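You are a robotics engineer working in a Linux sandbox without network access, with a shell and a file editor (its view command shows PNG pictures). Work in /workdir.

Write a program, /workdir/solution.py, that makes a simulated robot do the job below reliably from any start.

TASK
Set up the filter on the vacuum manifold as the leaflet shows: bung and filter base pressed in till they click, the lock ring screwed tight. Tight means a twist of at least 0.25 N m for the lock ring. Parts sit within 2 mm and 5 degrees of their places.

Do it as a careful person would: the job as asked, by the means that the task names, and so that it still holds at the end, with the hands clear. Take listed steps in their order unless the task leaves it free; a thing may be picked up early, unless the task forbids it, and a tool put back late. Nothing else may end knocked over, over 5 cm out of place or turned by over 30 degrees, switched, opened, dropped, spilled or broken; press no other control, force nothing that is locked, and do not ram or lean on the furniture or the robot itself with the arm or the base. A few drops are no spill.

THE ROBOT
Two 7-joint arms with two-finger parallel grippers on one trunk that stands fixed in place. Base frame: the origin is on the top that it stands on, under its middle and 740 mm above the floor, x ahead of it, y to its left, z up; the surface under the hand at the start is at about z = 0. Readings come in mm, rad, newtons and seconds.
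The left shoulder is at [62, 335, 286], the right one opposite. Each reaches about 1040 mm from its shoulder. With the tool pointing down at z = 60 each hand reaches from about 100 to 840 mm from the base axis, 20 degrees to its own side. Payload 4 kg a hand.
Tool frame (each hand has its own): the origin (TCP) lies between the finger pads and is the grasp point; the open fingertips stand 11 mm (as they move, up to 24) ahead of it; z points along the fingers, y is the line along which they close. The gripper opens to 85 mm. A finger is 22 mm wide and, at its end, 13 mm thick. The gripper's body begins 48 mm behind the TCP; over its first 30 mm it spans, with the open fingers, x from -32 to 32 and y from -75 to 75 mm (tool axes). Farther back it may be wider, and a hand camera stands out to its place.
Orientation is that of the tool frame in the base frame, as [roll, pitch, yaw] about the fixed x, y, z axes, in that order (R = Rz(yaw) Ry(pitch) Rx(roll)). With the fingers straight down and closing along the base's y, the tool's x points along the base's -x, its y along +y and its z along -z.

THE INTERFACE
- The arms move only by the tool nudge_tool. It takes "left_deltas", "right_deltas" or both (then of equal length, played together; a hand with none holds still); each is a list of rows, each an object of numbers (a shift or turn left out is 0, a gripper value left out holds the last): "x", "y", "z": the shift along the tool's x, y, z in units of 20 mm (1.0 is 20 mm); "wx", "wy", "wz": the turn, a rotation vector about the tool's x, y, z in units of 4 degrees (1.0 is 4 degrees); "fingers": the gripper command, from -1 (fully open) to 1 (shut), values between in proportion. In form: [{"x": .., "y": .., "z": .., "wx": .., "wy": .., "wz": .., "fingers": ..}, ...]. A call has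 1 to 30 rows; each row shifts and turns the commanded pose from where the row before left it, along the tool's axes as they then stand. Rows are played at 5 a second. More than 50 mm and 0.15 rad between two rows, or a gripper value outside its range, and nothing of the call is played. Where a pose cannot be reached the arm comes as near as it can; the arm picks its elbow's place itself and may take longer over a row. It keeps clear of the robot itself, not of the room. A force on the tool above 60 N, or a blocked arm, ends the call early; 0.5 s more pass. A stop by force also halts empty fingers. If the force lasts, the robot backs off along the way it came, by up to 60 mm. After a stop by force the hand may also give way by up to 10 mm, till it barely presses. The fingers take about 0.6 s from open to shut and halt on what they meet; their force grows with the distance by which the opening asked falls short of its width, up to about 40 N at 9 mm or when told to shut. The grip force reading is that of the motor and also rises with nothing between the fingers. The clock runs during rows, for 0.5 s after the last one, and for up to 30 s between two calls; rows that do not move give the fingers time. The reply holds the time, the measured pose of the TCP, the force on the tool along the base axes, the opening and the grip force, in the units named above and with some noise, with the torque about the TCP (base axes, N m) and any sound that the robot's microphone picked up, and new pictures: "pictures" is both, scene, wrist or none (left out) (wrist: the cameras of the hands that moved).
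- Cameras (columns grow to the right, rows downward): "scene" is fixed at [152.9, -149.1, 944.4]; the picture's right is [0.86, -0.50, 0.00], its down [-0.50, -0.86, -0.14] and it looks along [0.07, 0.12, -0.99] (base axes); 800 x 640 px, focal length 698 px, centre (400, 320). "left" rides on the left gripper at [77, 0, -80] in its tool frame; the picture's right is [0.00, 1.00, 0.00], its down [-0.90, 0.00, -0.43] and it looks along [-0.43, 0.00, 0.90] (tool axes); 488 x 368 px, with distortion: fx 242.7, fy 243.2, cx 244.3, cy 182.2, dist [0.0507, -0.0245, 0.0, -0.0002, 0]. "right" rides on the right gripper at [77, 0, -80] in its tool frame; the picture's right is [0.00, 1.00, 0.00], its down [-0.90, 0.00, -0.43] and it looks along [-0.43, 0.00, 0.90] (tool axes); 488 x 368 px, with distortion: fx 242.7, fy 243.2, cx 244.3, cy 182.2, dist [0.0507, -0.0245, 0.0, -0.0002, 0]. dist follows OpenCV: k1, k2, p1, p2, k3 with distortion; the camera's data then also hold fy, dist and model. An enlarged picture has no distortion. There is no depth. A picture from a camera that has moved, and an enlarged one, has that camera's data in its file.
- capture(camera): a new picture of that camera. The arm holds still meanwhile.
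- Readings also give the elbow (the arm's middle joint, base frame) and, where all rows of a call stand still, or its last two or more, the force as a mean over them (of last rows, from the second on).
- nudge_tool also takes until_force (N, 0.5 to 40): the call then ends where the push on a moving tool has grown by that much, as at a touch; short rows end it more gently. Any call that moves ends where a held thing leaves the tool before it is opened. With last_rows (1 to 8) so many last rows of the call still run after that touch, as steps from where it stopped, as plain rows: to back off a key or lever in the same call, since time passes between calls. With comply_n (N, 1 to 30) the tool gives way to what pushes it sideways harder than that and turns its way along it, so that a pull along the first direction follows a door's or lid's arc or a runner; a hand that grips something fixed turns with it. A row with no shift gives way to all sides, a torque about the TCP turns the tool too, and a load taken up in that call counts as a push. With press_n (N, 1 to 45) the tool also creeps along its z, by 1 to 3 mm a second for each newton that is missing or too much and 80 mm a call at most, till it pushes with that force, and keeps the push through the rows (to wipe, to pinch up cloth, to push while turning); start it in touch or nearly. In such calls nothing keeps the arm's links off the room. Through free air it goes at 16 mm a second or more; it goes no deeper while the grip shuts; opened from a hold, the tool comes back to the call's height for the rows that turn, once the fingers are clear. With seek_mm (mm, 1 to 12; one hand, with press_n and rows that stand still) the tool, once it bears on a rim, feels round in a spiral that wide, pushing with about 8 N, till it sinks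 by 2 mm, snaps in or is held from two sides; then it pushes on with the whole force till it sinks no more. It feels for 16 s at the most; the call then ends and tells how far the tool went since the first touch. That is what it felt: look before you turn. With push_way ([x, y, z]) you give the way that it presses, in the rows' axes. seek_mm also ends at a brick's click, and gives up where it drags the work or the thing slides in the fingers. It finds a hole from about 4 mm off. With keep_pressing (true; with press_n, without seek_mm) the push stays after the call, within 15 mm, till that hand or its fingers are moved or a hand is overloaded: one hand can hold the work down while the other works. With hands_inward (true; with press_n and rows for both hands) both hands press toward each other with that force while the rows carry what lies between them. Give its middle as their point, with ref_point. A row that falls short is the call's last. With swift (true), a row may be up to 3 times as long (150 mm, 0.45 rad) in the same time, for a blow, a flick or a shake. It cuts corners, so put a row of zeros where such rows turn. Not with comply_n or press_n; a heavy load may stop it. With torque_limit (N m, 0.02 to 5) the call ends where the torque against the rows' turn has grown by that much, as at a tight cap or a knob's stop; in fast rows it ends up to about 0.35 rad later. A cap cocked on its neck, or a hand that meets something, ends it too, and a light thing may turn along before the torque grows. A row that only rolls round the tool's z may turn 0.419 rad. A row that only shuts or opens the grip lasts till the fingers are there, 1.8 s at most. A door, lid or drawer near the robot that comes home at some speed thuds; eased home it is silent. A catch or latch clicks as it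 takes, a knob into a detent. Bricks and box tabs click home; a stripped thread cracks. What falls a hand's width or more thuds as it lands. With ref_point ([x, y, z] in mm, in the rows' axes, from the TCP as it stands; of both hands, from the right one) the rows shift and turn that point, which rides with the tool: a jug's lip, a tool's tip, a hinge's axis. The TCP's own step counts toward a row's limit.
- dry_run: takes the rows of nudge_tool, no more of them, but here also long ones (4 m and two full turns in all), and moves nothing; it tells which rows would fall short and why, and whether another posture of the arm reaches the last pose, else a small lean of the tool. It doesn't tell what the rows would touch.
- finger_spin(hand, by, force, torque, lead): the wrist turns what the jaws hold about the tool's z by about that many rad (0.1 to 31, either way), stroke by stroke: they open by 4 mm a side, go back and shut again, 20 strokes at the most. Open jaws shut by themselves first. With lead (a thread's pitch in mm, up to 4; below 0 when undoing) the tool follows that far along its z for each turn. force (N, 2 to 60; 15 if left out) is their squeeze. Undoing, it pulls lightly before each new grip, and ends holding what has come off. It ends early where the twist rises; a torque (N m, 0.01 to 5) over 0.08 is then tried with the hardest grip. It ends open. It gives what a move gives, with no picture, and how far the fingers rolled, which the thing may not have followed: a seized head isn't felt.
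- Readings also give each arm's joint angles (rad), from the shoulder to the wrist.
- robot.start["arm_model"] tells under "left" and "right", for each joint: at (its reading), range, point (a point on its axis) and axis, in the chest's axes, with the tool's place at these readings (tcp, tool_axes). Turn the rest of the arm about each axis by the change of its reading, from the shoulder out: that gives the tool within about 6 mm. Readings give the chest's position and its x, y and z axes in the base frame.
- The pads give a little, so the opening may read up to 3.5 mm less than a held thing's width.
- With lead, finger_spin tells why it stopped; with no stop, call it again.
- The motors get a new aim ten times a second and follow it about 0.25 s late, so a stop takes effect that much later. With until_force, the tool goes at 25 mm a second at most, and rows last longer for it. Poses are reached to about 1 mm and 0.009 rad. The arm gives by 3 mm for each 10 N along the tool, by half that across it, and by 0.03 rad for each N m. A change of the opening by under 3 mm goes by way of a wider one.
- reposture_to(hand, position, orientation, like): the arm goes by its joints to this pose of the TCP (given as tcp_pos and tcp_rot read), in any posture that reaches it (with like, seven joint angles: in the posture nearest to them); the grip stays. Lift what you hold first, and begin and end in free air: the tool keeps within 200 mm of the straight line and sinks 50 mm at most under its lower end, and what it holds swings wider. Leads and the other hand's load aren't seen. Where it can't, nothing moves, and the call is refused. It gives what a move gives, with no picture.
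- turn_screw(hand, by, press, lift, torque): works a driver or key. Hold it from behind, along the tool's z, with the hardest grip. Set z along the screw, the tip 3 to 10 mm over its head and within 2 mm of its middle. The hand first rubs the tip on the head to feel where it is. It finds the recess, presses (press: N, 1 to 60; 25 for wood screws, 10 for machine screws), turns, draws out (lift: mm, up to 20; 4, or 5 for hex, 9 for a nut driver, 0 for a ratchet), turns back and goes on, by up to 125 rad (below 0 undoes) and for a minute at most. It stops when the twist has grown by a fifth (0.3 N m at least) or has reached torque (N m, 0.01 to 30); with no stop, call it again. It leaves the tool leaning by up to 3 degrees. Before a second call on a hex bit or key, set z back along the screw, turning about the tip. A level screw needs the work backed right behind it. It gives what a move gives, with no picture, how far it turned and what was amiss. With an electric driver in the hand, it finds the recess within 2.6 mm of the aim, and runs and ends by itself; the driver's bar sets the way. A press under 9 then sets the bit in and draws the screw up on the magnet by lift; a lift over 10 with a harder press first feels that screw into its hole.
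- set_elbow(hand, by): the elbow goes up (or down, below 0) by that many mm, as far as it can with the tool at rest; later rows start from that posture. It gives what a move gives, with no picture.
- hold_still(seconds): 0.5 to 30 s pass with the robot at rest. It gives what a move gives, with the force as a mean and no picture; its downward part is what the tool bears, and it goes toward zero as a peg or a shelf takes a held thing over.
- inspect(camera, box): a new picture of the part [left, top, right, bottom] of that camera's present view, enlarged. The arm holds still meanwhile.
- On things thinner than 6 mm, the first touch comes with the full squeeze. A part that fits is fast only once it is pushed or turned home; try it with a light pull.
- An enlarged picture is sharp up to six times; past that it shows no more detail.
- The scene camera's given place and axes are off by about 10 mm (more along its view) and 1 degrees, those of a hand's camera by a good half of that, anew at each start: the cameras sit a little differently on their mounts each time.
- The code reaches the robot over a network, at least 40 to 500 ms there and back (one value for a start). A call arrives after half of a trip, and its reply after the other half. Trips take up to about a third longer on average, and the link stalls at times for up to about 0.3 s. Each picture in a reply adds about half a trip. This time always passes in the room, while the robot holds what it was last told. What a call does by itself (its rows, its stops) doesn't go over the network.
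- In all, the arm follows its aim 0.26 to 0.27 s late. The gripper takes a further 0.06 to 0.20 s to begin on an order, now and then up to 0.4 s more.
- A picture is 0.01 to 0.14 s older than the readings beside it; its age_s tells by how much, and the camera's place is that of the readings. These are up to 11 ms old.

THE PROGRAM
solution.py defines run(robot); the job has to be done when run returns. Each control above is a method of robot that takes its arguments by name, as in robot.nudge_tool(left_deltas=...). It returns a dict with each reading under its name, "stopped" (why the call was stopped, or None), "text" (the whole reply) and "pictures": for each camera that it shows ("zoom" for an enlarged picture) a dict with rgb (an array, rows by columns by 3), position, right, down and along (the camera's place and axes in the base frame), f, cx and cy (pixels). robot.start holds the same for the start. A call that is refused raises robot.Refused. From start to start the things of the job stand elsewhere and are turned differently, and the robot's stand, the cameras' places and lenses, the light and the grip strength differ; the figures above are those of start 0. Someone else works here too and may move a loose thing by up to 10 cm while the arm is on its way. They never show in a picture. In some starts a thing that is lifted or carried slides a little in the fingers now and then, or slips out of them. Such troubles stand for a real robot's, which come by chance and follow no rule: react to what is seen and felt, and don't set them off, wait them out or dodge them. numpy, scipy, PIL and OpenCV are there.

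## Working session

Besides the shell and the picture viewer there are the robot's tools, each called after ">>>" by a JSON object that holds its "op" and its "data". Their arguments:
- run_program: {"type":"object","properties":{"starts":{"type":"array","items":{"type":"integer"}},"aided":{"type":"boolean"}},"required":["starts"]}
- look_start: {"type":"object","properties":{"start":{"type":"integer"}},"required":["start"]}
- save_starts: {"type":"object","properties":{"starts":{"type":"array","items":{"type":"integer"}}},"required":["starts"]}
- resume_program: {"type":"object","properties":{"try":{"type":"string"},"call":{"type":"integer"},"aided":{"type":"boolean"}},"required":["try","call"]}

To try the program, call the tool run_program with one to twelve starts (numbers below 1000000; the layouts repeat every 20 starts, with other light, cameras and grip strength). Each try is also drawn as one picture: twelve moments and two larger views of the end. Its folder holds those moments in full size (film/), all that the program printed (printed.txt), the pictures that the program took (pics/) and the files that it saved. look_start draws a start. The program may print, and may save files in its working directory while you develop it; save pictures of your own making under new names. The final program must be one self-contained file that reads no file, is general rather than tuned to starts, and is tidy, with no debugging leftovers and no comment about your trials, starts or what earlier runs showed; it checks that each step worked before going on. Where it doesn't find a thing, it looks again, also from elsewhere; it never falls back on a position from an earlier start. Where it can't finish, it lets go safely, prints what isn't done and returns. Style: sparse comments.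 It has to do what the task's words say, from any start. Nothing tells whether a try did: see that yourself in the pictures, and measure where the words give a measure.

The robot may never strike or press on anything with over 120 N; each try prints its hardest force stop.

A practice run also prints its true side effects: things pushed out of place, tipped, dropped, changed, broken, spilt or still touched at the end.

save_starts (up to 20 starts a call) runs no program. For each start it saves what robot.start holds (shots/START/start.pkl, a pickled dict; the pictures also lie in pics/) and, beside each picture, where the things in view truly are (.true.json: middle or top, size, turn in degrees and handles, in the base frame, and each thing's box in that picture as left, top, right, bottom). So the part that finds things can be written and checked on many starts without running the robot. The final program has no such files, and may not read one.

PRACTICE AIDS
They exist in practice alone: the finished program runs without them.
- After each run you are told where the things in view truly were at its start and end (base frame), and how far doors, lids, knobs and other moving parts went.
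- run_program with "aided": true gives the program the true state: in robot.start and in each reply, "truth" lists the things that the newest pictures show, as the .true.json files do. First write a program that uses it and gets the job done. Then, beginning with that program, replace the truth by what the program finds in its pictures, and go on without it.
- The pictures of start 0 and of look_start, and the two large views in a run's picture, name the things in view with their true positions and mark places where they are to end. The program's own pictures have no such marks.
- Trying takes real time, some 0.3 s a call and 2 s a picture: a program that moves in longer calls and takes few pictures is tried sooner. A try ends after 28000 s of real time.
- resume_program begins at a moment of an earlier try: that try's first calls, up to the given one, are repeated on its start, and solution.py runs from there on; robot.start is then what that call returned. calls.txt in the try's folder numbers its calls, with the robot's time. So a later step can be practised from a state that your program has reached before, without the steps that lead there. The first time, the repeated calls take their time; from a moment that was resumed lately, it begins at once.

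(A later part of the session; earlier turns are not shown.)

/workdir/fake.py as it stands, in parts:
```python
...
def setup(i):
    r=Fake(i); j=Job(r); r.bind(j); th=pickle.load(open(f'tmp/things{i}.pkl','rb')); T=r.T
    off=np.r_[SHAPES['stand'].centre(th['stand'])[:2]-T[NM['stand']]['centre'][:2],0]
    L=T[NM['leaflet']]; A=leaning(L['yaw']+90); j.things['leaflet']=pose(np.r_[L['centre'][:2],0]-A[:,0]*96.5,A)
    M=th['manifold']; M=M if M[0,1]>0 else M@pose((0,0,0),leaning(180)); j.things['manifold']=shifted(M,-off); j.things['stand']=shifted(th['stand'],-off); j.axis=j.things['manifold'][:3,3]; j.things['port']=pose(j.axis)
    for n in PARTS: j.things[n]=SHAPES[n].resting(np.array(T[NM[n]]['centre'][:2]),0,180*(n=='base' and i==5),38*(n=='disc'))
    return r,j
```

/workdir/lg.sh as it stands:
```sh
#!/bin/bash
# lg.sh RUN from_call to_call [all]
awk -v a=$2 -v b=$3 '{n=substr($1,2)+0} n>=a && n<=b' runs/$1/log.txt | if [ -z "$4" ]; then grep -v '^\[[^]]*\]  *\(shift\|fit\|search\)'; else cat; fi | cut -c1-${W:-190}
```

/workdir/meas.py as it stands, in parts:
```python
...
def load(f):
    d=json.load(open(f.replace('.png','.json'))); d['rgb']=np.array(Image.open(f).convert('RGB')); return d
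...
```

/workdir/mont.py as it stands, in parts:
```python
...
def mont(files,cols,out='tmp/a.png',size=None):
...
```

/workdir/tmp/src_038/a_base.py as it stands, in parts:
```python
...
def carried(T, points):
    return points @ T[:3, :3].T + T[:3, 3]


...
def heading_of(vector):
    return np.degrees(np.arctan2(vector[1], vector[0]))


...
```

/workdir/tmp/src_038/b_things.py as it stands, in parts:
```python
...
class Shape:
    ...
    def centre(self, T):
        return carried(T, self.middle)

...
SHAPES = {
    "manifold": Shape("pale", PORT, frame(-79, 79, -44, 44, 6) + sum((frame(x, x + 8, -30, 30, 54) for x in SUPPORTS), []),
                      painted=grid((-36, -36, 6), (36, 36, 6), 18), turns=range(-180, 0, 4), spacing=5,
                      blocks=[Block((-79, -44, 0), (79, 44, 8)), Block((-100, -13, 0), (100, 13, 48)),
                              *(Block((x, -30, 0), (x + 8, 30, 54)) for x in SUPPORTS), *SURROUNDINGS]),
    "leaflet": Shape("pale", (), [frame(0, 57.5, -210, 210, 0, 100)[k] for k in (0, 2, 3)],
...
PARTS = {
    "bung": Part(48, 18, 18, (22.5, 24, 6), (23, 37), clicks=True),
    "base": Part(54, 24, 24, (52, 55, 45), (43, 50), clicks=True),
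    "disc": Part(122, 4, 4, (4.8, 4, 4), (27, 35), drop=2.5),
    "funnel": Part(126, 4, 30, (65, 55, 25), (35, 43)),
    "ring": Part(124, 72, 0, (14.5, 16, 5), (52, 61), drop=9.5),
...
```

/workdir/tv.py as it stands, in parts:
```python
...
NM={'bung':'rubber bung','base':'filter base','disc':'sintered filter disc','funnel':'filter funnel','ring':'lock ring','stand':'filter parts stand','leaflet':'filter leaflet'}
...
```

View /workdir/runs/038_start45/film.png

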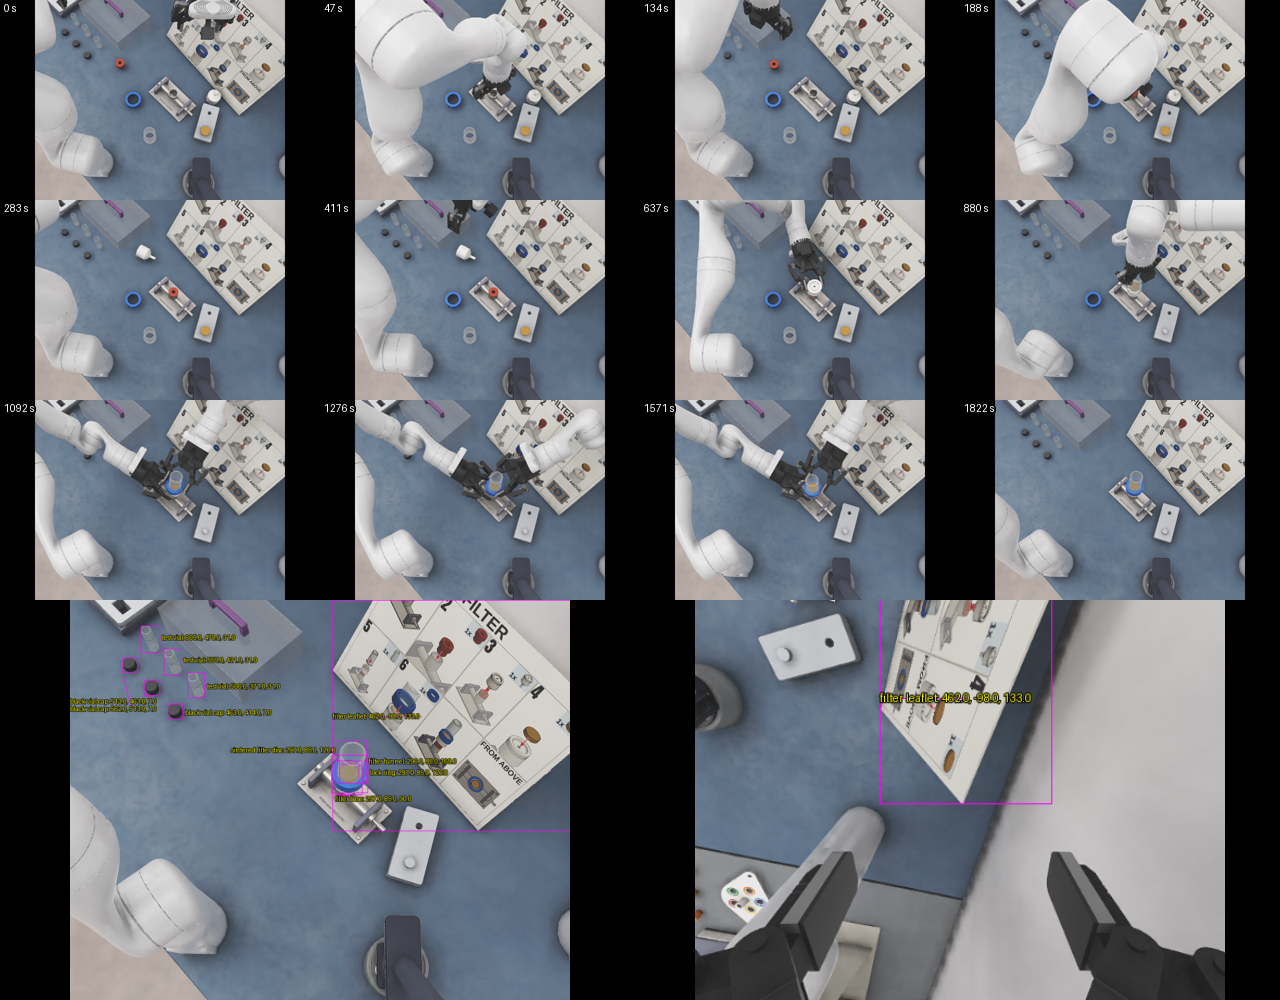

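```bash
cd /workdir && W=230 ./lg.sh 038_start45 230 900 | grep -v "fingers\|twist\|adjust_cam\|forearm leant\|stopped in row" | head -60; grep -c leant runs/038_*/log.txt; grep -l leant runs/*/log.txt; ls runs/038_start45/film runs/038_start45 | head -40; W=200 ./lg.sh 038_start45 92 100 all
```

```text
[284 686s cpu145]   sink push 0.3 at [312.3  90.1 112.3] over 7.3 F [-2.48  0.38 -0.7 ] foot-axis [ 2.84  0.11 56.13] 0.4s
[284 686s cpu145] let_go left
[287 691s cpu145] === step; stack ['bung', 'base'] ['snap', 'pop', 'snap', 'pop']
[287 691s cpu145]   plan left [400. 540. 410.] h0 t0 way [410] from q [-0.04  1.3  -0.61  1.33 -0.34  1.84 -0.71] 0.3s
[289 696s cpu146]   noticed ['stand', 'disc', 'funnel', 'ring']
[289 696s cpu147] take disc
[289 696s cpu149]   plan right [169. -24.  94.] h90 t0 way [94] from q [-0.25 -0.01 -0.53  1.53 -0.01  1.62  0.76] 2.2s
[289 696s cpu149]   plan right [169. -24. 250.] h90 t0 way [250] from q [-0.25 -0.01 -0.53  1.53 -0.01  1.62  0.76] 0.3s
[291 704s cpu150]   noticed ['stand', 'disc']
[291 704s cpu151]   plan right [170. -26.  94.] h105 t0 way [94] from q [ 0.39  0.23 -0.99  1.91  0.21  1.11  0.12] 1.3s
[300 721s cpu151] put_on right
[300 721s cpu153]   plan right [297.  85. 199.] h105 t0 way [199, 199, 199] from q [ 0.57  0.48 -0.85  2.16  0.56  0.72  0.03] 1.2s
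[303 726s cpu153]   gauge disc foot [-0.14  0.   25.5 ] -> [-0.54 -0.01 25.03] turned 0.0
[309 738s cpu153]    ! ['heard: snap']
[311 741s cpu153]   sink push 3.6 at [294.7  86.9 151.5] over 3.5 F [-0.12  0.83  3.  ] foot-axis [ -2.15   1.64 126.46] 0.0s
[311 741s cpu153] let_go right
[312 742s cpu153]    ! ['heard: snap']
[314 746s cpu154]   plan right [285. 128. 180.] h105 t0 way [180] from q [ 0.54  0.66 -0.87  1.55  0.53  1.18  0.31] 0.9s
[316 748s cpu156]   plan right [329. 117. 180.] h45 t0 way [180] from q [ 0.66  0.74 -0.83  1.44  0.56  1.21  0.28] 1.0s
[318 753s cpu157]   plan right [340.  73. 180.] h-15 t0 way [180] from q [ 0.71  0.68 -0.55  1.42  0.37  1.15 -0.53] 1.1s
[320 758s cpu158]   sits disc False [0.17 0.35 7.17] tilt 0.2 4.5s
[320 758s cpu158] FAILED in put_on the disc doesn't sit right
[320 758s cpu158] === step; stack ['bung', 'base'] ['snap', 'pop', 'snap', 'pop', 'snap', 'snap']
[320 758s cpu158]   plan right [ 350. -240.  410.] h0 t0 way [410] from q [ 0.77  0.57 -0.31  1.54  0.19  1.06 -1.37] 0.6s
[322 763s cpu160]   noticed ['stand', 'disc', 'funnel', 'ring']
[322 763s cpu160] take disc
[322 763s cpu163]   plan right [297.  84. 178.] h15 t0 way [178] from q [ 0.15 -0.03 -0.14  1.55 -0.    1.61 -0.29] 2.3s
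[322 763s cpu163]   plan right [297.  84. 260.] h15 t0 way [260] from q [ 0.15 -0.03 -0.14  1.55 -0.    1.61 -0.29] 0.3s
[324 772s cpu166]   noticed ['stand', 'disc', 'funnel', 'ring']
[324 772s cpu168]   plan right [293.  87. 178.] h15 t0 way [178] from q [ 0.75  0.49 -0.47  1.43  0.22  1.28 -0.97] 1.3s
[331 788s cpu168]    ! ['heard: pop']
[333 791s cpu168] put_on right
[333 791s cpu169]   plan right [298.  85. 202.] h15 t-0 way [202] from q [ 0.77  0.51 -0.44  1.49  0.22  1.2  -0.99] 0.9s
[336 795s cpu169]   gauge disc foot [-1.15 -0.   28.29] -> [ 1.74 -0.   29.8 ] turned 0.6
[346 812s cpu169]   sink push 0.2 at [294.9  84.4 152.6] over -0.2 F [-0.02  0.14 -0.02] foot-axis [ -0.35  -0.15 122.8 ] 0.0s
[346 812s cpu169] let_go right
[349 816s cpu170]   plan right [340.  97. 176.] h15 t0 way [176] from q [ 0.77  0.54 -0.44  1.56  0.25  1.1  -1.01] 0.8s
[351 819s cpu171]   sits disc True [ 0.08  0.01 -0.13] tilt 0.3 1.3s
[351 819s cpu171] === step; stack ['bung', 'base', 'disc'] ['snap', 'pop', 'snap', 'pop', 'snap', 'snap', 'pop']
[351 819s cpu171]   plan right [ 350. -240.  410.] h0 t0 way [410] from q [ 0.74  0.63 -0.41  1.47  0.28  1.09 -0.95] 0.6s
[353 824s cpu174]   noticed ['stand', 'funnel', 'ring']
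[353 824s cpu175] take funnel
[353 824s cpu177]   plan right [155. 165. 133.] h60 t0 way [133] from q [ 0.09 -0.01 -0.2   1.52  0.    1.63 -0.29] 2.9s
[353 824s cpu178]   plan right [155. 165. 250.] h45 t0 way [250] from q [ 0.09 -0.01 -0.2   1.52  0.    1.63 -0.29] 0.8s
[355 836s cpu180]   noticed ['funnel']
[355 836s cpu181]   plan right [151. 163. 133.] h45 t0 way [133] from q [ 1.    0.59 -0.66  1.36  0.36  1.31 -0.89] 0.9s
[364 854s cpu181] put_on right
[364 854s cpu183]   plan right [297.  85. 260.] h30 t0 way [260, 260, 260] from q [ 1.03  0.7  -0.6   1.55  0.44  1.02 -0.96] 1.2s
[367 860s cpu184]   gauge funnel foot [ 0.42 -0.   84.8 ] -> [ 0.05  0.   85.23] turned 0.2
[378 880s cpu184]   sink push 4.8 at [296.8  85.1 210.9] over 1.2 F [-0.07 -0.84  3.81] foot-axis [  0.21  -0.01 125.67] 0.0s
[378 880s cpu184] let_go right
[381 885s cpu185]   plan right [336. 107. 256.] h30 t0 way [256] from q [ 0.67  0.5  -0.6   1.45  0.3   1.27 -0.78] 0.7s
[383 887s cpu185]   sits funnel True [-0.04 -0.19 -0.96] tilt 0.3 1.0s
[383 887s cpu185] === step; stack ['bung', 'base', 'disc', 'funnel'] ['snap', 'pop', 'snap', 'pop', 'snap', 'snap', 'pop']
[383 887s cpu186]   plan right [ 350. -240.  410.] h0 t0 way [410] from q [ 0.69  0.61 -0.57  1.28  0.33  1.34 -0.73] 0.4s
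[385 892s cpu187]   noticed ['stand', 'ring']
[385 892s cpu187] take ring
[385 892s cpu195]   plan left [291. 227.  69.] h-30 t-25 way [69] from q [-1.06  0.27 -0.71  1.28  0.17  1.65  0.39] 7.3s
[385 892s cpu196]   plan left [290. 227. 250.] h-30 t0 way [250] from q [-1.06  0.27 -0.71  1.28  0.17  1.65  0.39] 1.1s
[387 906s cpu197]   noticed ['ring']
runs/038_start42/log.txt:0
runs/038_start43/log.txt:0
runs/038_start45/log.txt:157
runs/038_start48/log.txt:0
runs/038_start49/log.txt:0
runs/038_start50/log.txt:0
runs/036_start25/log.txt
runs/038_start45/log.txt
runs/038_start45:
calls.txt
film
film.png
log.txt
pics
printed.txt
solution.py
state0001.pkl
state0030.pkl
state0036.pkl
state0070.pkl
state0090.pkl
state0099.pkl
state0107.pkl
state0116.pkl
state0124.pkl
state0133.pkl
state0287.pkl
state0320.pkl
state0351.pkl
state0383.pkl
state0435.pkl
state0847.pkl
state0865.pkl
v0001_notice.jpg
v0001_notice.pkl
v0004_notice.jpg
v0004_notice.pkl
v0006_notice.jpg
v0006_notice.pkl
v0007_port.jpg
v0007_port.pkl
v0009_port.jpg
v0009_port.pkl
v0011_port.jpg
v0011_port.pkl
v0013_port.jpg
v0013_port.pkl
v0015_port.jpg
[92 256s cpu80]    fit stand 0.85 [201.94 -33.7   -0.  ] moved [-2.37  2.53 -0.  ] tilt 0.0 
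[92 256s cpu81]    fit base 0.65 [468.39 177.64  22.98] moved [ 6.33 -5.46  0.  ] tilt 89.9 
[92 256s cpu82]    search base 0.40 [149.08 164.18  36.  ] tilt 0 1.5s 
[92 256s cpu84]    search base 0.37 [154.17 -17.02  66.  ] tilt 0 0.8s 
[92 256s cpu84]    fit disc 0.75 [168.78 -23.78  42.  ] moved [-1.98  2.53  0.  ] tilt 0.0 
[92 256s cpu84]    fit funnel 0.70 [154.51 165.33  42.5 ] moved [ 0.01 -0.04 -0.  ] tilt 0.0 
[92 256s cpu84]    fit ring 0.78 [290.28 227.23  10.5 ] moved [ 0.01 -0.01  0.  ] tilt 0.0 
[92 256s cpu84]   noticed ['stand', 'base', 'disc', 'funnel', 'ring']
[92 256s cpu84] take base
[92 256s cpu84]   plan left [482. 200.  94.] h59 t-30 way [94] from q [ 0.23  0.3   1.13  1.32 -0.27  1.68  0.84] 0.2s
[92 256s cpu85]   plan left [468. 178. 250.] h60 t0 way [250] from q [ 0.23  0.3   1.13  1.32 -0.27  1.68  0.84] 1.0s
[94 266s cpu86]    fit base 0.71 [464.51 181.97  22.98] moved [-3.87  4.33  0.  ] tilt 89.9 
[94 266s cpu87]    search base 0.26 [471.35 192.72  36.  ] tilt 180 1.1s 
[94 266s cpu87]    search base 0.21 [326.29  59.78  42.  ] tilt 180 0.6s 
[94 266s cpu88]    fit ring 0.78 [285.08 227.38  10.5 ] moved [-5.2   0.15  0.  ] tilt 0.0 
[94 266s cpu88]   noticed ['base', 'ring']
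[94 266s cpu88]   plan left [477. 205.  94.] h61 t-30 way [94] from q [ 1.14  0.58  1.26  1.65 -0.57  1.34 -0.84] 0.2s
[96 271s cpu88]    fit base 0.59 [464.11 181.98  22.98] moved [-0.4   0.01  0.  ] tilt 89.9 
[96 271s cpu88]    fit base 0.58 [464.86 183.    23.65] moved [0.75 1.02 0.67] tilt 86.5 
[96 271s cpu88]    fit base 0.57 [464.85 182.99  23.6 ] moved [-0.01 -0.01 -0.05] tilt 86.4 
[99 278s cpu88]    ! ["stopped in row 4 (left hand): the force on the tool changed by as much as was asked; the commanded pose now lies on the row's line, as far along as th"]
[99 278s cpu88] FAILED in take the left arm met something (stopped in row 4 (left hand): the force on the tool changed by as much as was asked; the commanded pose now lies on the row's line, as far al
[99 278s cpu88] === step; stack ['bung'] ['snap']
[99 278s cpu89]   plan left [400. 540. 410.] h0 t0 way [410] from q [ 0.45  0.97  0.79  1.71 -1.04  1.36 -0.25] 0.4s
```

```bash
cd /workdir && sed -n 95,101p runs/038_start45/calls.txt | cut -c1-300; sed -n 104,108p runs/038_start45/calls.txt | cut -c1-300; ls runs/038_start45/film; ls runs/038_start45/v00{36,94,96}* runs/038_start45/v01[0-5]*jpg; grep -n leant runs/036_start25/log.txt | head -5 | cut -c1-200; cat mont.py
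```

```text
95 271.2 s nudge_tool
96 271.5 s inspect
97 274.0 s nudge_tool
98 276.6 s nudge_tool
99 278.1 s nudge_tool
100 283.1 s nudge_tool
101 283.3 s inspect
104 301.2 s nudge_tool
105 301.4 s inspect
106 303.9 s nudge_tool
107 306.1 s nudge_tool
108 311.2 s nudge_tool
00_0s.png
01_47s.png
02_134s.png
03_188s.png
04_283s.png
05_411s.png
06_637s.png
07_880s.png
08_1092s.png
09_1276s.png
10_1571s.png
11_1822s.png
runs/038_start45/v0036_bung.jpg
runs/038_start45/v0036_bung.pkl
runs/038_start45/v0094_notice.jpg
runs/038_start45/v0094_notice.pkl
runs/038_start45/v0096_base.jpg
runs/038_start45/v0096_base.pkl
runs/038_start45/v0101_notice.jpg
runs/038_start45/v0103_notice.jpg
runs/038_start45/v0105_base.jpg
runs/038_start45/v0109_notice.jpg
runs/038_start45/v0111_notice.jpg
runs/038_start45/v0113_base.jpg
runs/038_start45/v0118_notice.jpg
runs/038_start45/v0120_notice.jpg
runs/038_start45/v0122_base.jpg
runs/038_start45/v0126_notice.jpg
runs/038_start45/v0128_notice.jpg
runs/038_start45/v0130_base.jpg
runs/038_start45/v0135_notice.jpg
runs/038_start45/v0137_notice.jpg
runs/038_start45/v0139_base.jpg
runs/038_start45/v0151_base.jpg
4:[4 17s cpu1]    ! ['the right forearm leant on something, up to 57 N', 'stopped in row 14 (right hand): the arm was blocked (forearm on something outside); the commanded pose is now the measured one
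7:[5 18s cpu2]    ! ['the right forearm leant on something, up to 62 N', 'stopped in row 2 (right hand): the arm was blocked (forearm on something outside); the commanded pose is now the measured one'
10:[6 20s cpu2]    ! ['the right forearm leant on something, up to 61 N', 'stopped in row 2 (right hand): the arm was blocked (forearm on something outside); the commanded pose is now the measured one
13:[7 21s cpu2]    ! ['the right forearm leant on something, up to 78 N', 'stopped in row 2 (right hand): the arm was blocked (forearm on something outside); the commanded pose is now the measured one
16:[8 22s cpu3]    ! ['the right forearm leant on something, up to 60 N', 'stopped in row 2 (right hand): the arm was blocked (forearm on something outside); the commanded pose is now the measured one
import sys,glob
from PIL import Image, ImageDraw
def mont(files,cols,out='tmp/a.png',size=None):
    ims=[Image.open(f).convert('RGB') if isinstance(f,str) else Image.fromarray(f) for f in files]
    w,h=size or (max(i.size[0] for i in ims),max(i.size[1] for i in ims))
    im=Image.new('RGB',(w*cols,h*((len(ims)+cols-1)//cols)))
    for k,i in enumerate(ims):
        if size: i=i.resize(size)
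        if isinstance(files[k],str): ImageDraw.Draw(i).text((3,3),files[k].split('/')[-1],fill=(255,255,0))
        im.paste(i,((k%cols)*w,(k//cols)*h))
    im.save(out)
if __name__=='__main__':
    mont(sys.argv[2:],int(sys.argv[1]))
```

```bash
cd /workdir && python3 - <<'E'
from mont import mont
d='runs/038_start45/'
mont([d+'film/06_637s.png',d+'film/04_283s.png',d+'v0094_notice.jpg',d+'v0096_base.jpg',d+'v0105_base.jpg',d+'v0151_base.jpg'],3,size=(620,496))
E
python3 - <<'E'
import json,glob
for f in glob.glob('/workdir/shots/5/*scene*.true.json')+glob.glob('/workdir/shots/5/pics/*scene*.true.json'):
    for t in json.load(open(f)): print({k:t[k] for k in t if k not in('box','handles')})
    break
E
```

```text
Traceback (most recent call last):
  File "<stdin>", line 3, in <module>
TypeError: string indices must be integers, not 'str'
```

View /workdir/tmp/a.png

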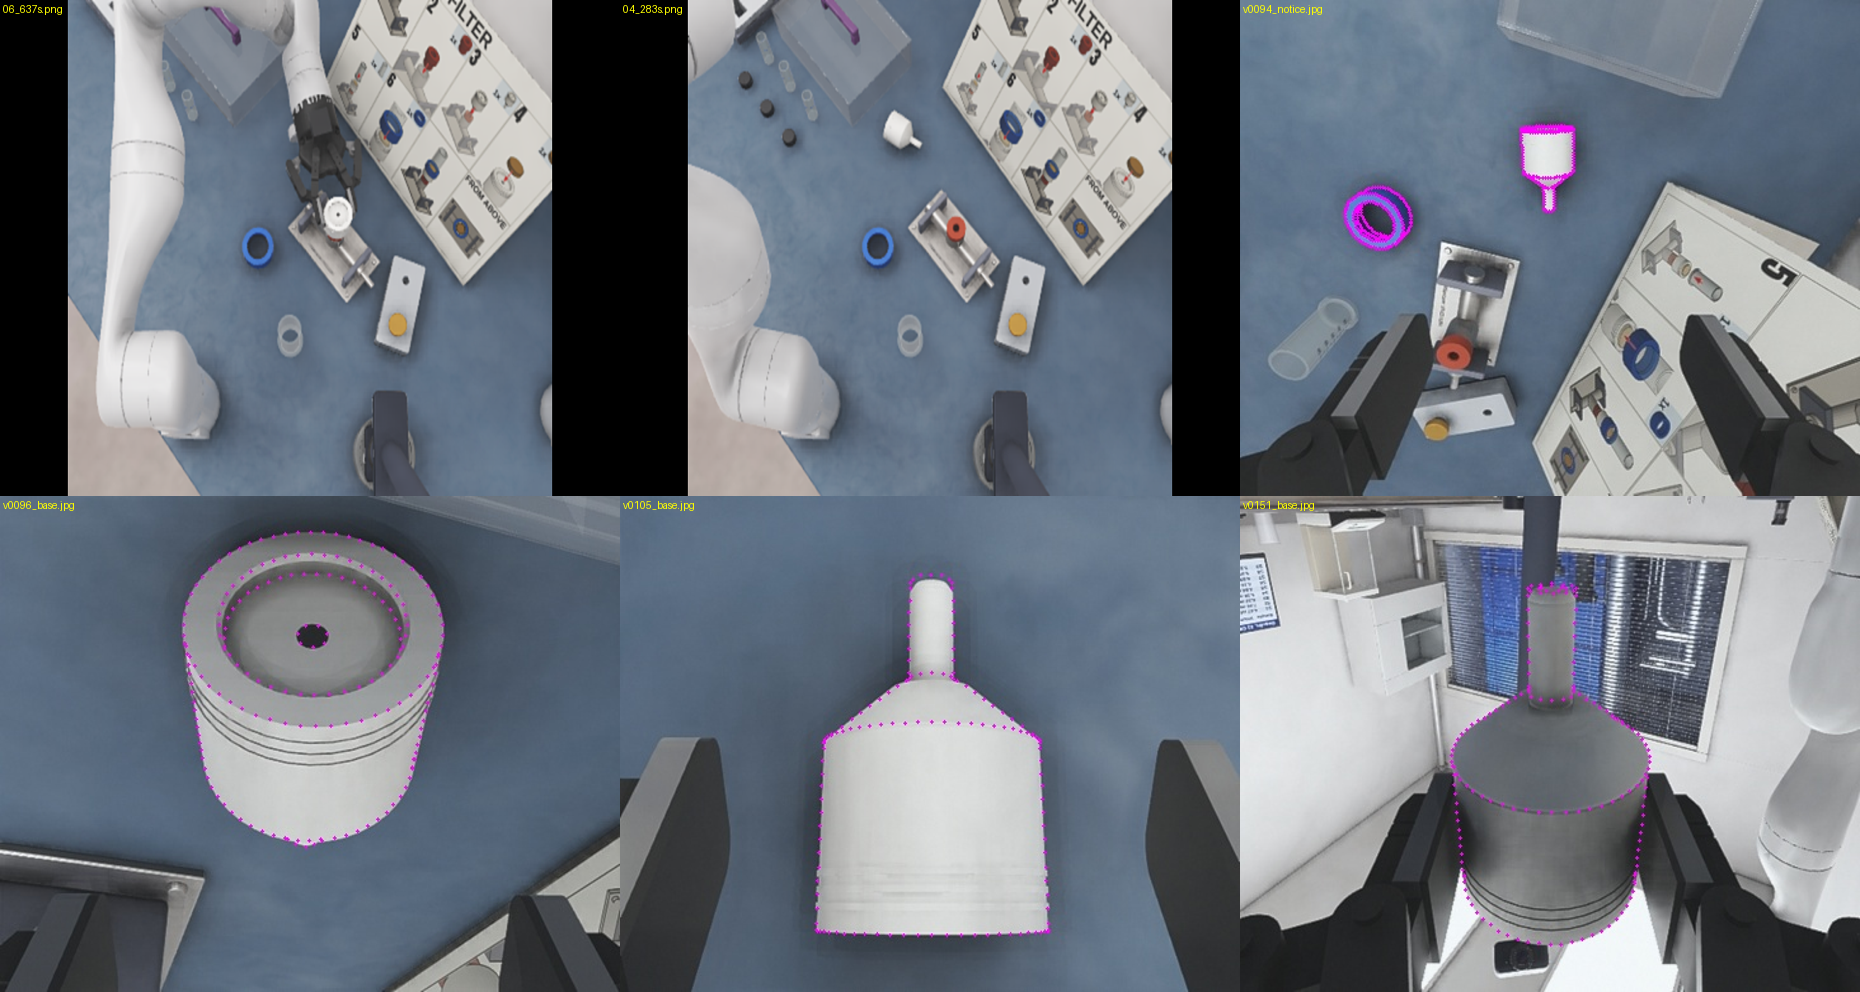

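```bash
cd /workdir && cat tv.py | head -30; python3 - <<'E'
from fake import *
import json,glob,collections
seen=collections.defaultdict(list)
for i in range(20):
    r,j=setup(i); M=np.linalg.inv(j.things['manifold'])
    for f in glob.glob(f'shots/{i}/**/*.true.json',recursive=True):
        d=json.load(open(f))
        for t in (d if isinstance(d,list) else d.get('things',d.get('truth',[]))):
            if t['name'] in NM.values(): continue
            c=t.get('centre') or t.get('top')
            seen[t['name']].append((i,carried(M,np.array(c,float)).round(),t.get('size')))
for n,v in seen.items():
    P=np.array([x[1] for x in v]); print(n,len(v),P.min(0),P.max(0),v[0][2],sorted({x[0] for x in v}))
print()
for i in range(20):
    r,j=setup(i); M=np.linalg.inv(j.things['manifold'])
    print(i,'head',round(heading_of(j.things['manifold'][:3,1])),' '.join(f"{n}{carried(M,SHAPES[n].centre(j.things[n]))[:2].round()}" for n in ['stand',*PARTS]))
E
W=170 ./lg.sh 037_start25 60 140 | grep -v "fingers\|stopped"
```

```text
import pickle,json,glob,time,sys
exec(''.join(open(f).read() for f in sorted(glob.glob('src/*.py'))))
from mont import mont
np.set_printoptions(precision=2,suppress=True,linewidth=200)
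NM={'bung':'rubber bung','base':'filter base','disc':'sintered filter disc','funnel':'filter funnel','ring':'lock ring','stand':'filter parts stand','leaflet':'filter leaflet'}
def draw(v,rgb,items,k=1):
    im=cv2.resize(np.ascontiguousarray(rgb),None,fx=k,fy=k,interpolation=cv2.INTER_CUBIC)
    for n,T in items:
        if T is None: continue
        for u in v.project((SHAPES[n] if isinstance(n,str) else n).outline(T,v.eye)[0]): cv2.circle(im,tuple(np.rint((u+.5)*k-.5).astype(int).tolist()),1 if k>1 else 0,(255,0,255),-1)
    return im
def loadpic(f):
    d=json.load(open(f.replace('.png','.json'))); d['rgb']=cv2.imread(f)[...,::-1]; return d
def start(i):
    st=pickle.load(open(f'shots/{i}/start.pkl','rb')); T={}
    for f in glob.glob(f'shots/{i}/pics/*.true.json'):
        for t in json.load(open(f))['things']: T[t['name']]=t
    return st,T
def saved(run,pat):
    for f in sorted(glob.glob(f'runs/{run}*/v*_{pat}.pkl')):
        d=f.rsplit('/',1)[0]; n=int(f.rsplit('/',1)[1][1:5]); cam,Ts,truth,arms=pickle.load(open(f,'rb'))
        calls=[int(l.split()[0]) for l in open(d+'/calls.txt') if 'inspect' in l]; g=sorted(glob.glob(f'{d}/pics/*_zoom.png'),key=lambda x:int(x.split('/')[-1].split('_')[0]))
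        yield n,loadpic(g[calls.index(n)-len(calls)]),cam,Ts,truth,arms
class R:
    class Refused(Exception): pass
def job(i):
    r=R(); r.start=start(i%20)[0]; return Job(r)
test vial 117 [-492.  -62.   31.] [-343.  -39.   31.] [20.0, 20.0, 62.0] [0, 2, 3, 5, 6, 7, 8, 9, 10, 11, 12, 13, 14, 15, 16, 17, 18, 19]
clear case cover 60 [-398.   65.   52.] [-388.   86.   52.] [233.0, 165.0, 103.0] [0, 1, 2, 3, 4, 5, 6, 7, 8, 9, 10, 11, 12, 13, 14, 15, 16, 17, 18, 19]
black vial cap 78 [-492. -121.    7.] [-348. -100.    7.] [26.0, 26.0, 13.0] [0, 1, 2, 5, 6, 7, 8, 10, 11, 12, 13, 14, 15, 16, 17, 18, 19]
test kit case 3 [-671.    7.   16.] [-671.    7.   16.] [233.0, 165.0, 32.0] [5]

0 head 0 stand[123.  74.] bung[-29.  71.] base[222. -57.] disc[132.  41.] funnel[-208.   22.] ring[ -79. -133.]
1 head -1 stand[214. -18.] bung[ 99. -98.] base[  19. -237.] disc[218. -53.] funnel[-172.   40.] ring[ 119. -248.]
2 head 1 stand[145.  70.] bung[-20. -97.] base[118. -80.] disc[150.  36.] funnel[-198.  -78.] ring[-106. -170.]
3 head 0 stand[157.   0.] bung[-10. -72.] base[279. -72.] disc[161. -35.] funnel[-114.  -22.] ring[ -21. -174.]
4 head 0 stand[130.  17.] bung[25. 84.] base[-46.  99.] disc[136. -17.] funnel[ -88. -177.] ring[287.  74.]
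5 head -45 stand[150.  21.] bung[-232.  -46.] base[102. 111.] disc[166.  -9.] funnel[  45. -156.] ring[ -94. -105.]
6 head -1 stand[193. -12.] bung[-221.   10.] base[72. 98.] disc[205. -44.] funnel[-136. -197.] ring[-74.  95.]
7 head 0 stand[206. -16.] bung[  67. -136.] base[  6. -61.] disc[202. -50.] funnel[-116.  -92.] ring[126. 115.]
8 head 0 stand[180.  32.] bung[-133.  -30.] base[ 17. -60.] disc[182.  -3.] funnel[13. 89.] ring[ 165. -129.]
9 head 0 stand[167. -63.] bung[-116.  -96.] base[109.  58.] disc[166. -98.] funnel[-216.  -10.] ring[   5. -147.]
10 head 0 stand[206.  14.] bung[  86. -132.] base[-124.  -57.] disc[222. -17.] funnel[-164.   66.] ring[ 19. 100.]
11 head 0 stand[173.  36.] bung[-217. -138.] base[-175.   44.] disc[162.   3.] funnel[ 42. 118.] ring[  50. -189.]
12 head 0 stand[127.  80.] bung[-213.   60.] base[  20. -176.] disc[131.  45.] funnel[  3. 101.] ring[175. -73.]
13 head 0 stand[197.  32.] bung[ -92. -167.] base[ 105. -230.] disc[206.  -1.] funnel[-135.   55.] ring[  92. -137.]
14 head 0 stand[192.  88.] bung[ 112. -117.] base[ 34. -96.] disc[200.  54.] funnel[   6. -170.] ring[-118.   69.]
15 head 0 stand[197.  46.] bung[-175.   18.] base[ 76. -84.] disc[185.  13.] funnel[-225.  -72.] ring[ -63. -128.]
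16 head 1 stand[205.  -5.] bung[-115. -137.] base[  58. -101.] disc[220. -37.] funnel[-148.   -0.] ring[57. 81.]
17 head 1 stand[191.  66.] bung[-142.  -71.] base[ 145. -124.] disc[194.  31.] funnel[-145.   71.] ring[ -15. -215.]
18 head -1 stand[197.  74.] bung[-117. -161.] base[  69. -142.] disc[212.  43.] funnel[-147.  -31.] ring[ 228. -113.]
19 head 0 stand[157. -24.] bung[-107.  -79.] base[-84.  97.] disc[161. -58.] funnel[-13. -85.] ring[   0. -178.]
[63 185s cpu71]    ! ['heard: snap']
[65 188s cpu71]   sink push 8.3 at [296.6  84.5  90.1] over 4.1 F [-1.35  1.25  7.96] foot-axis [-0.53 -0.23 47.6 ] 0.1s
[65 188s cpu71] let_go left
[68 193s cpu71] === step; stack ['bung'] ['snap']
[68 193s cpu71]   plan left [430. 440. 410.] h0 t0 way [410] from q [ 1.11  0.34  0.39  2.12 -0.18  0.72 -1.39] 0.7s
[70 198s cpu94]   noticed ['stand', 'base', 'disc', 'funnel', 'ring']
[70 198s cpu94] take base
[70 198s cpu95]   plan right [295. -60. 120.] h150 t-30 way [120] from q [ 0.23 -0.02 -0.07  1.55  0.    1.62  0.75] 1.0s
[70 198s cpu96]   plan right [302. -63. 250.] h150 t0 way [250] from q [ 0.23 -0.02 -0.07  1.55  0.    1.62  0.75] 1.1s
[72 227s cpu107]   noticed ['stand', 'base']
[72 227s cpu108]   plan right [295. -61. 120.] h150 t-30 way [120] from q [ 0.5   0.21 -0.4   1.83  0.1   1.11  1.68] 0.6s
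[81 255s cpu108] put_down right
[82 255s cpu111]   gauge base foot [-21.76  -0.   -24.07] -> [-21.76   0.   -24.07] turned 0.0
[82 255s cpu113]   plan right [456. 182. 120.] h-31 t60 way [260, 'J', 120] from q [1.35 0.55 0.1  2.13 0.72 0.73 0.75] 2.0s
[87 284s cpu113]   sink push 1.6 at [457.3 181.4  31.3] over 6.9 F [-0.5  0.1  0.6] foot-axis [133.17 112.76  24.37] 0.0s
[87 284s cpu113] let_go right
[90 290s cpu113] === step; stack ['bung'] ['snap']
[90 290s cpu113]   plan right [ 350. -240.  410.] h0 t0 way [410] from q [ 1.34  1.27  0.06  0.84  0.94  1.5  -2.16] 0.7s
[92 295s cpu118]   noticed ['stand', 'base', 'disc', 'funnel', 'ring']
[92 295s cpu118] take base
[92 295s cpu118] FAILED in plan there is no free way for the hand
[92 295s cpu120]   plan left [459. 179. 250.] h-30 t0 way [250] from q [ 0.33  0.19  0.79  1.37 -0.14  1.63  0.45] 1.9s
[94 305s cpu129]   noticed ['base']
[94 305s cpu130]   plan left [485. 168.  95.] h-31 t-30 way [95] from q [ 0.71  0.35  0.49  1.66 -0.18  1.18  0.35] 0.4s
[103 331s cpu130] put_on left
[103 331s cpu134]   plan left [308.  91. 185.] h-151 t60 way [185, 185, 185] from q [ 0.61  0.98  0.43  1.19 -0.22  1.54  0.34] 3.8s
[106 342s cpu135]   gauge base foot [-47.75   0.    42.21] -> [-47.79  -0.01  42.37] turned 0.1
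[117 364s cpu135]    ! ['heard: snap, pop']
[120 369s cpu135]   sink push 9.2 at [308.2  91.2 117.1] over 5.0 F [-0.34  0.7   8.28] foot-axis [ 0.03  0.06 54.56] 0.1s
[120 369s cpu135] let_go left
[123 374s cpu135] === step; stack ['bung', 'base'] ['snap', 'snap', 'pop']
[123 374s cpu135]   plan left [430. 440. 410.] h-60 t0 way [410] from q [ 0.01  0.84 -0.34  1.68 -0.47  1.45  2.55] 0.6s
[125 379s cpu137]   noticed ['stand', 'disc', 'funnel', 'ring']
[125 379s cpu137] take disc
[125 379s cpu139]   plan left [173. -24.  94.] h-90 t0 way [411, 411, 94] from q [-0.18  0.17  0.13  1.34 -0.02  1.63  1.36] 1.7s
[125 379s cpu139]   plan left [173. -24. 250.] h-90 t0 way [250] from q [-0.18  0.17  0.13  1.34 -0.02  1.63  1.36] 0.6s
[127 388s cpu140]   noticed ['stand', 'disc']
[127 388s cpu140]   plan left [171. -26.  94.] h-105 t0 way [94] from q [ 0.74  0.28 -0.66  1.79  0.19  1.13  0.11] 0.8s
[136 405s cpu141] put_on left
[136 405s cpu142]   plan left [297.  85. 198.] h-75 t0 way [198, 198, 198] from q [ 0.82  0.5  -0.61  2.01  0.41  0.76  0.15] 1.0s
[139 410s cpu142]   gauge disc foot [-0.14 -0.   27.3 ] -> [-0.22 -0.05 27.6 ] turned 0.1
```

```bash
cd /workdir && W=200 ./lg.sh 038_start45 383 440 | grep -v "fingers\|stopped" ; ls shots/4/pics shots/3/pics | head -20; python3 - <<'E'
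from mont import mont
mont(['shots/4/pics/000_scene.png','shots/3/pics/000_scene.png','shots/6/pics/000_scene.png','shots/4/pics/000_right.png','shots/3/pics/000_right.png','shots/6/pics/000_right.png'],3,size=(600,470))
E
```

```text
[383 887s cpu185]   sits funnel True [-0.04 -0.19 -0.96] tilt 0.3 1.0s
[383 887s cpu185] === step; stack ['bung', 'base', 'disc', 'funnel'] ['snap', 'pop', 'snap', 'pop', 'snap', 'snap', 'pop']
[383 887s cpu186]   plan right [ 350. -240.  410.] h0 t0 way [410] from q [ 0.69  0.61 -0.57  1.28  0.33  1.34 -0.73] 0.4s
[385 892s cpu187]   noticed ['stand', 'ring']
[385 892s cpu187] take ring
[385 892s cpu195]   plan left [291. 227.  69.] h-30 t-25 way [69] from q [-1.06  0.27 -0.71  1.28  0.17  1.65  0.39] 7.3s
[385 892s cpu196]   plan left [290. 227. 250.] h-30 t0 way [250] from q [-1.06  0.27 -0.71  1.28  0.17  1.65  0.39] 1.1s
[387 906s cpu197]   noticed ['ring']
[387 906s cpu199]   plan left [286. 227.  69.] h-30 t-25 way [260, 'J', 69] from q [-0.94 -0.14 -1.18  2.1  -0.15  1.1   0.35] 2.0s
[398 930s cpu199] put_on left
[398 930s cpu200]   plan left [298.  85. 287.] h-15 t-25 way [287, 287, 287] from q [ 0.03  0.65 -0.61  2.05  0.38  1.02 -0.37] 1.1s
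[401 936s cpu201]   gauge ring foot [14.02  0.   33.83] -> [13.83 -0.01 33.6 ] turned 0.0
[409 952s cpu201]   sink push 4.3 at [298.3  85.1 231.1] over 62.8 F [ 0.14 -0.02  4.43] foot-axis [ -0.25   0.54 194.8 ] 0.0s
[412 956s cpu201]   gauge ring foot [13.83 -0.01 33.6 ] -> [13.87 -0.   33.71] turned 0.9
[430 1000s cpu202]   sink push 0.1 at [298.5  83.9 167.2] over -1.2 F [ 0.18 -0.17 -0.27] foot-axis [ -0.45  -0.33 130.81] 0.1s
[430 1000s cpu202] let_go left
[433 1005s cpu202]   plan left [340.  73. 255.] h-15 t0 way [255] from q [ 0.23  0.58 -0.65  1.62  0.09  1.43 -0.64] 0.9s
[435 1008s cpu203]   sits ring True [0.05 0.07 0.27] tilt 0.2 1.5s
[435 1008s cpu203] === step; stack ['bung', 'base', 'disc', 'funnel', 'ring'] ['snap', 'pop', 'snap', 'pop', 'snap', 'snap', 'pop']
[435 1008s cpu204]   plan left [400. 540. 410.] h0 t0 way [410] from q [ 0.22  0.29 -0.66  1.77  0.19  1.15 -0.68] 0.6s
[436 1014s cpu204] tighten
[436 1014s cpu205]   plan left [333. 158. 113.] h-116 t72 way [113] from q [-0.67  0.22 -0.16  1.28  0.04  1.65  0.52] 1.7s
shots/3/pics:
000_left.json
000_left.png
000_left.true.json
000_right.json
000_right.png
000_right.true.json
000_scene.json
000_scene.png
000_scene.true.json

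shots/4/pics:
000_left.json
000_left.png
000_left.true.json
000_right.json
000_right.png
000_right.true.json
000_scene.json
000_scene.png
```

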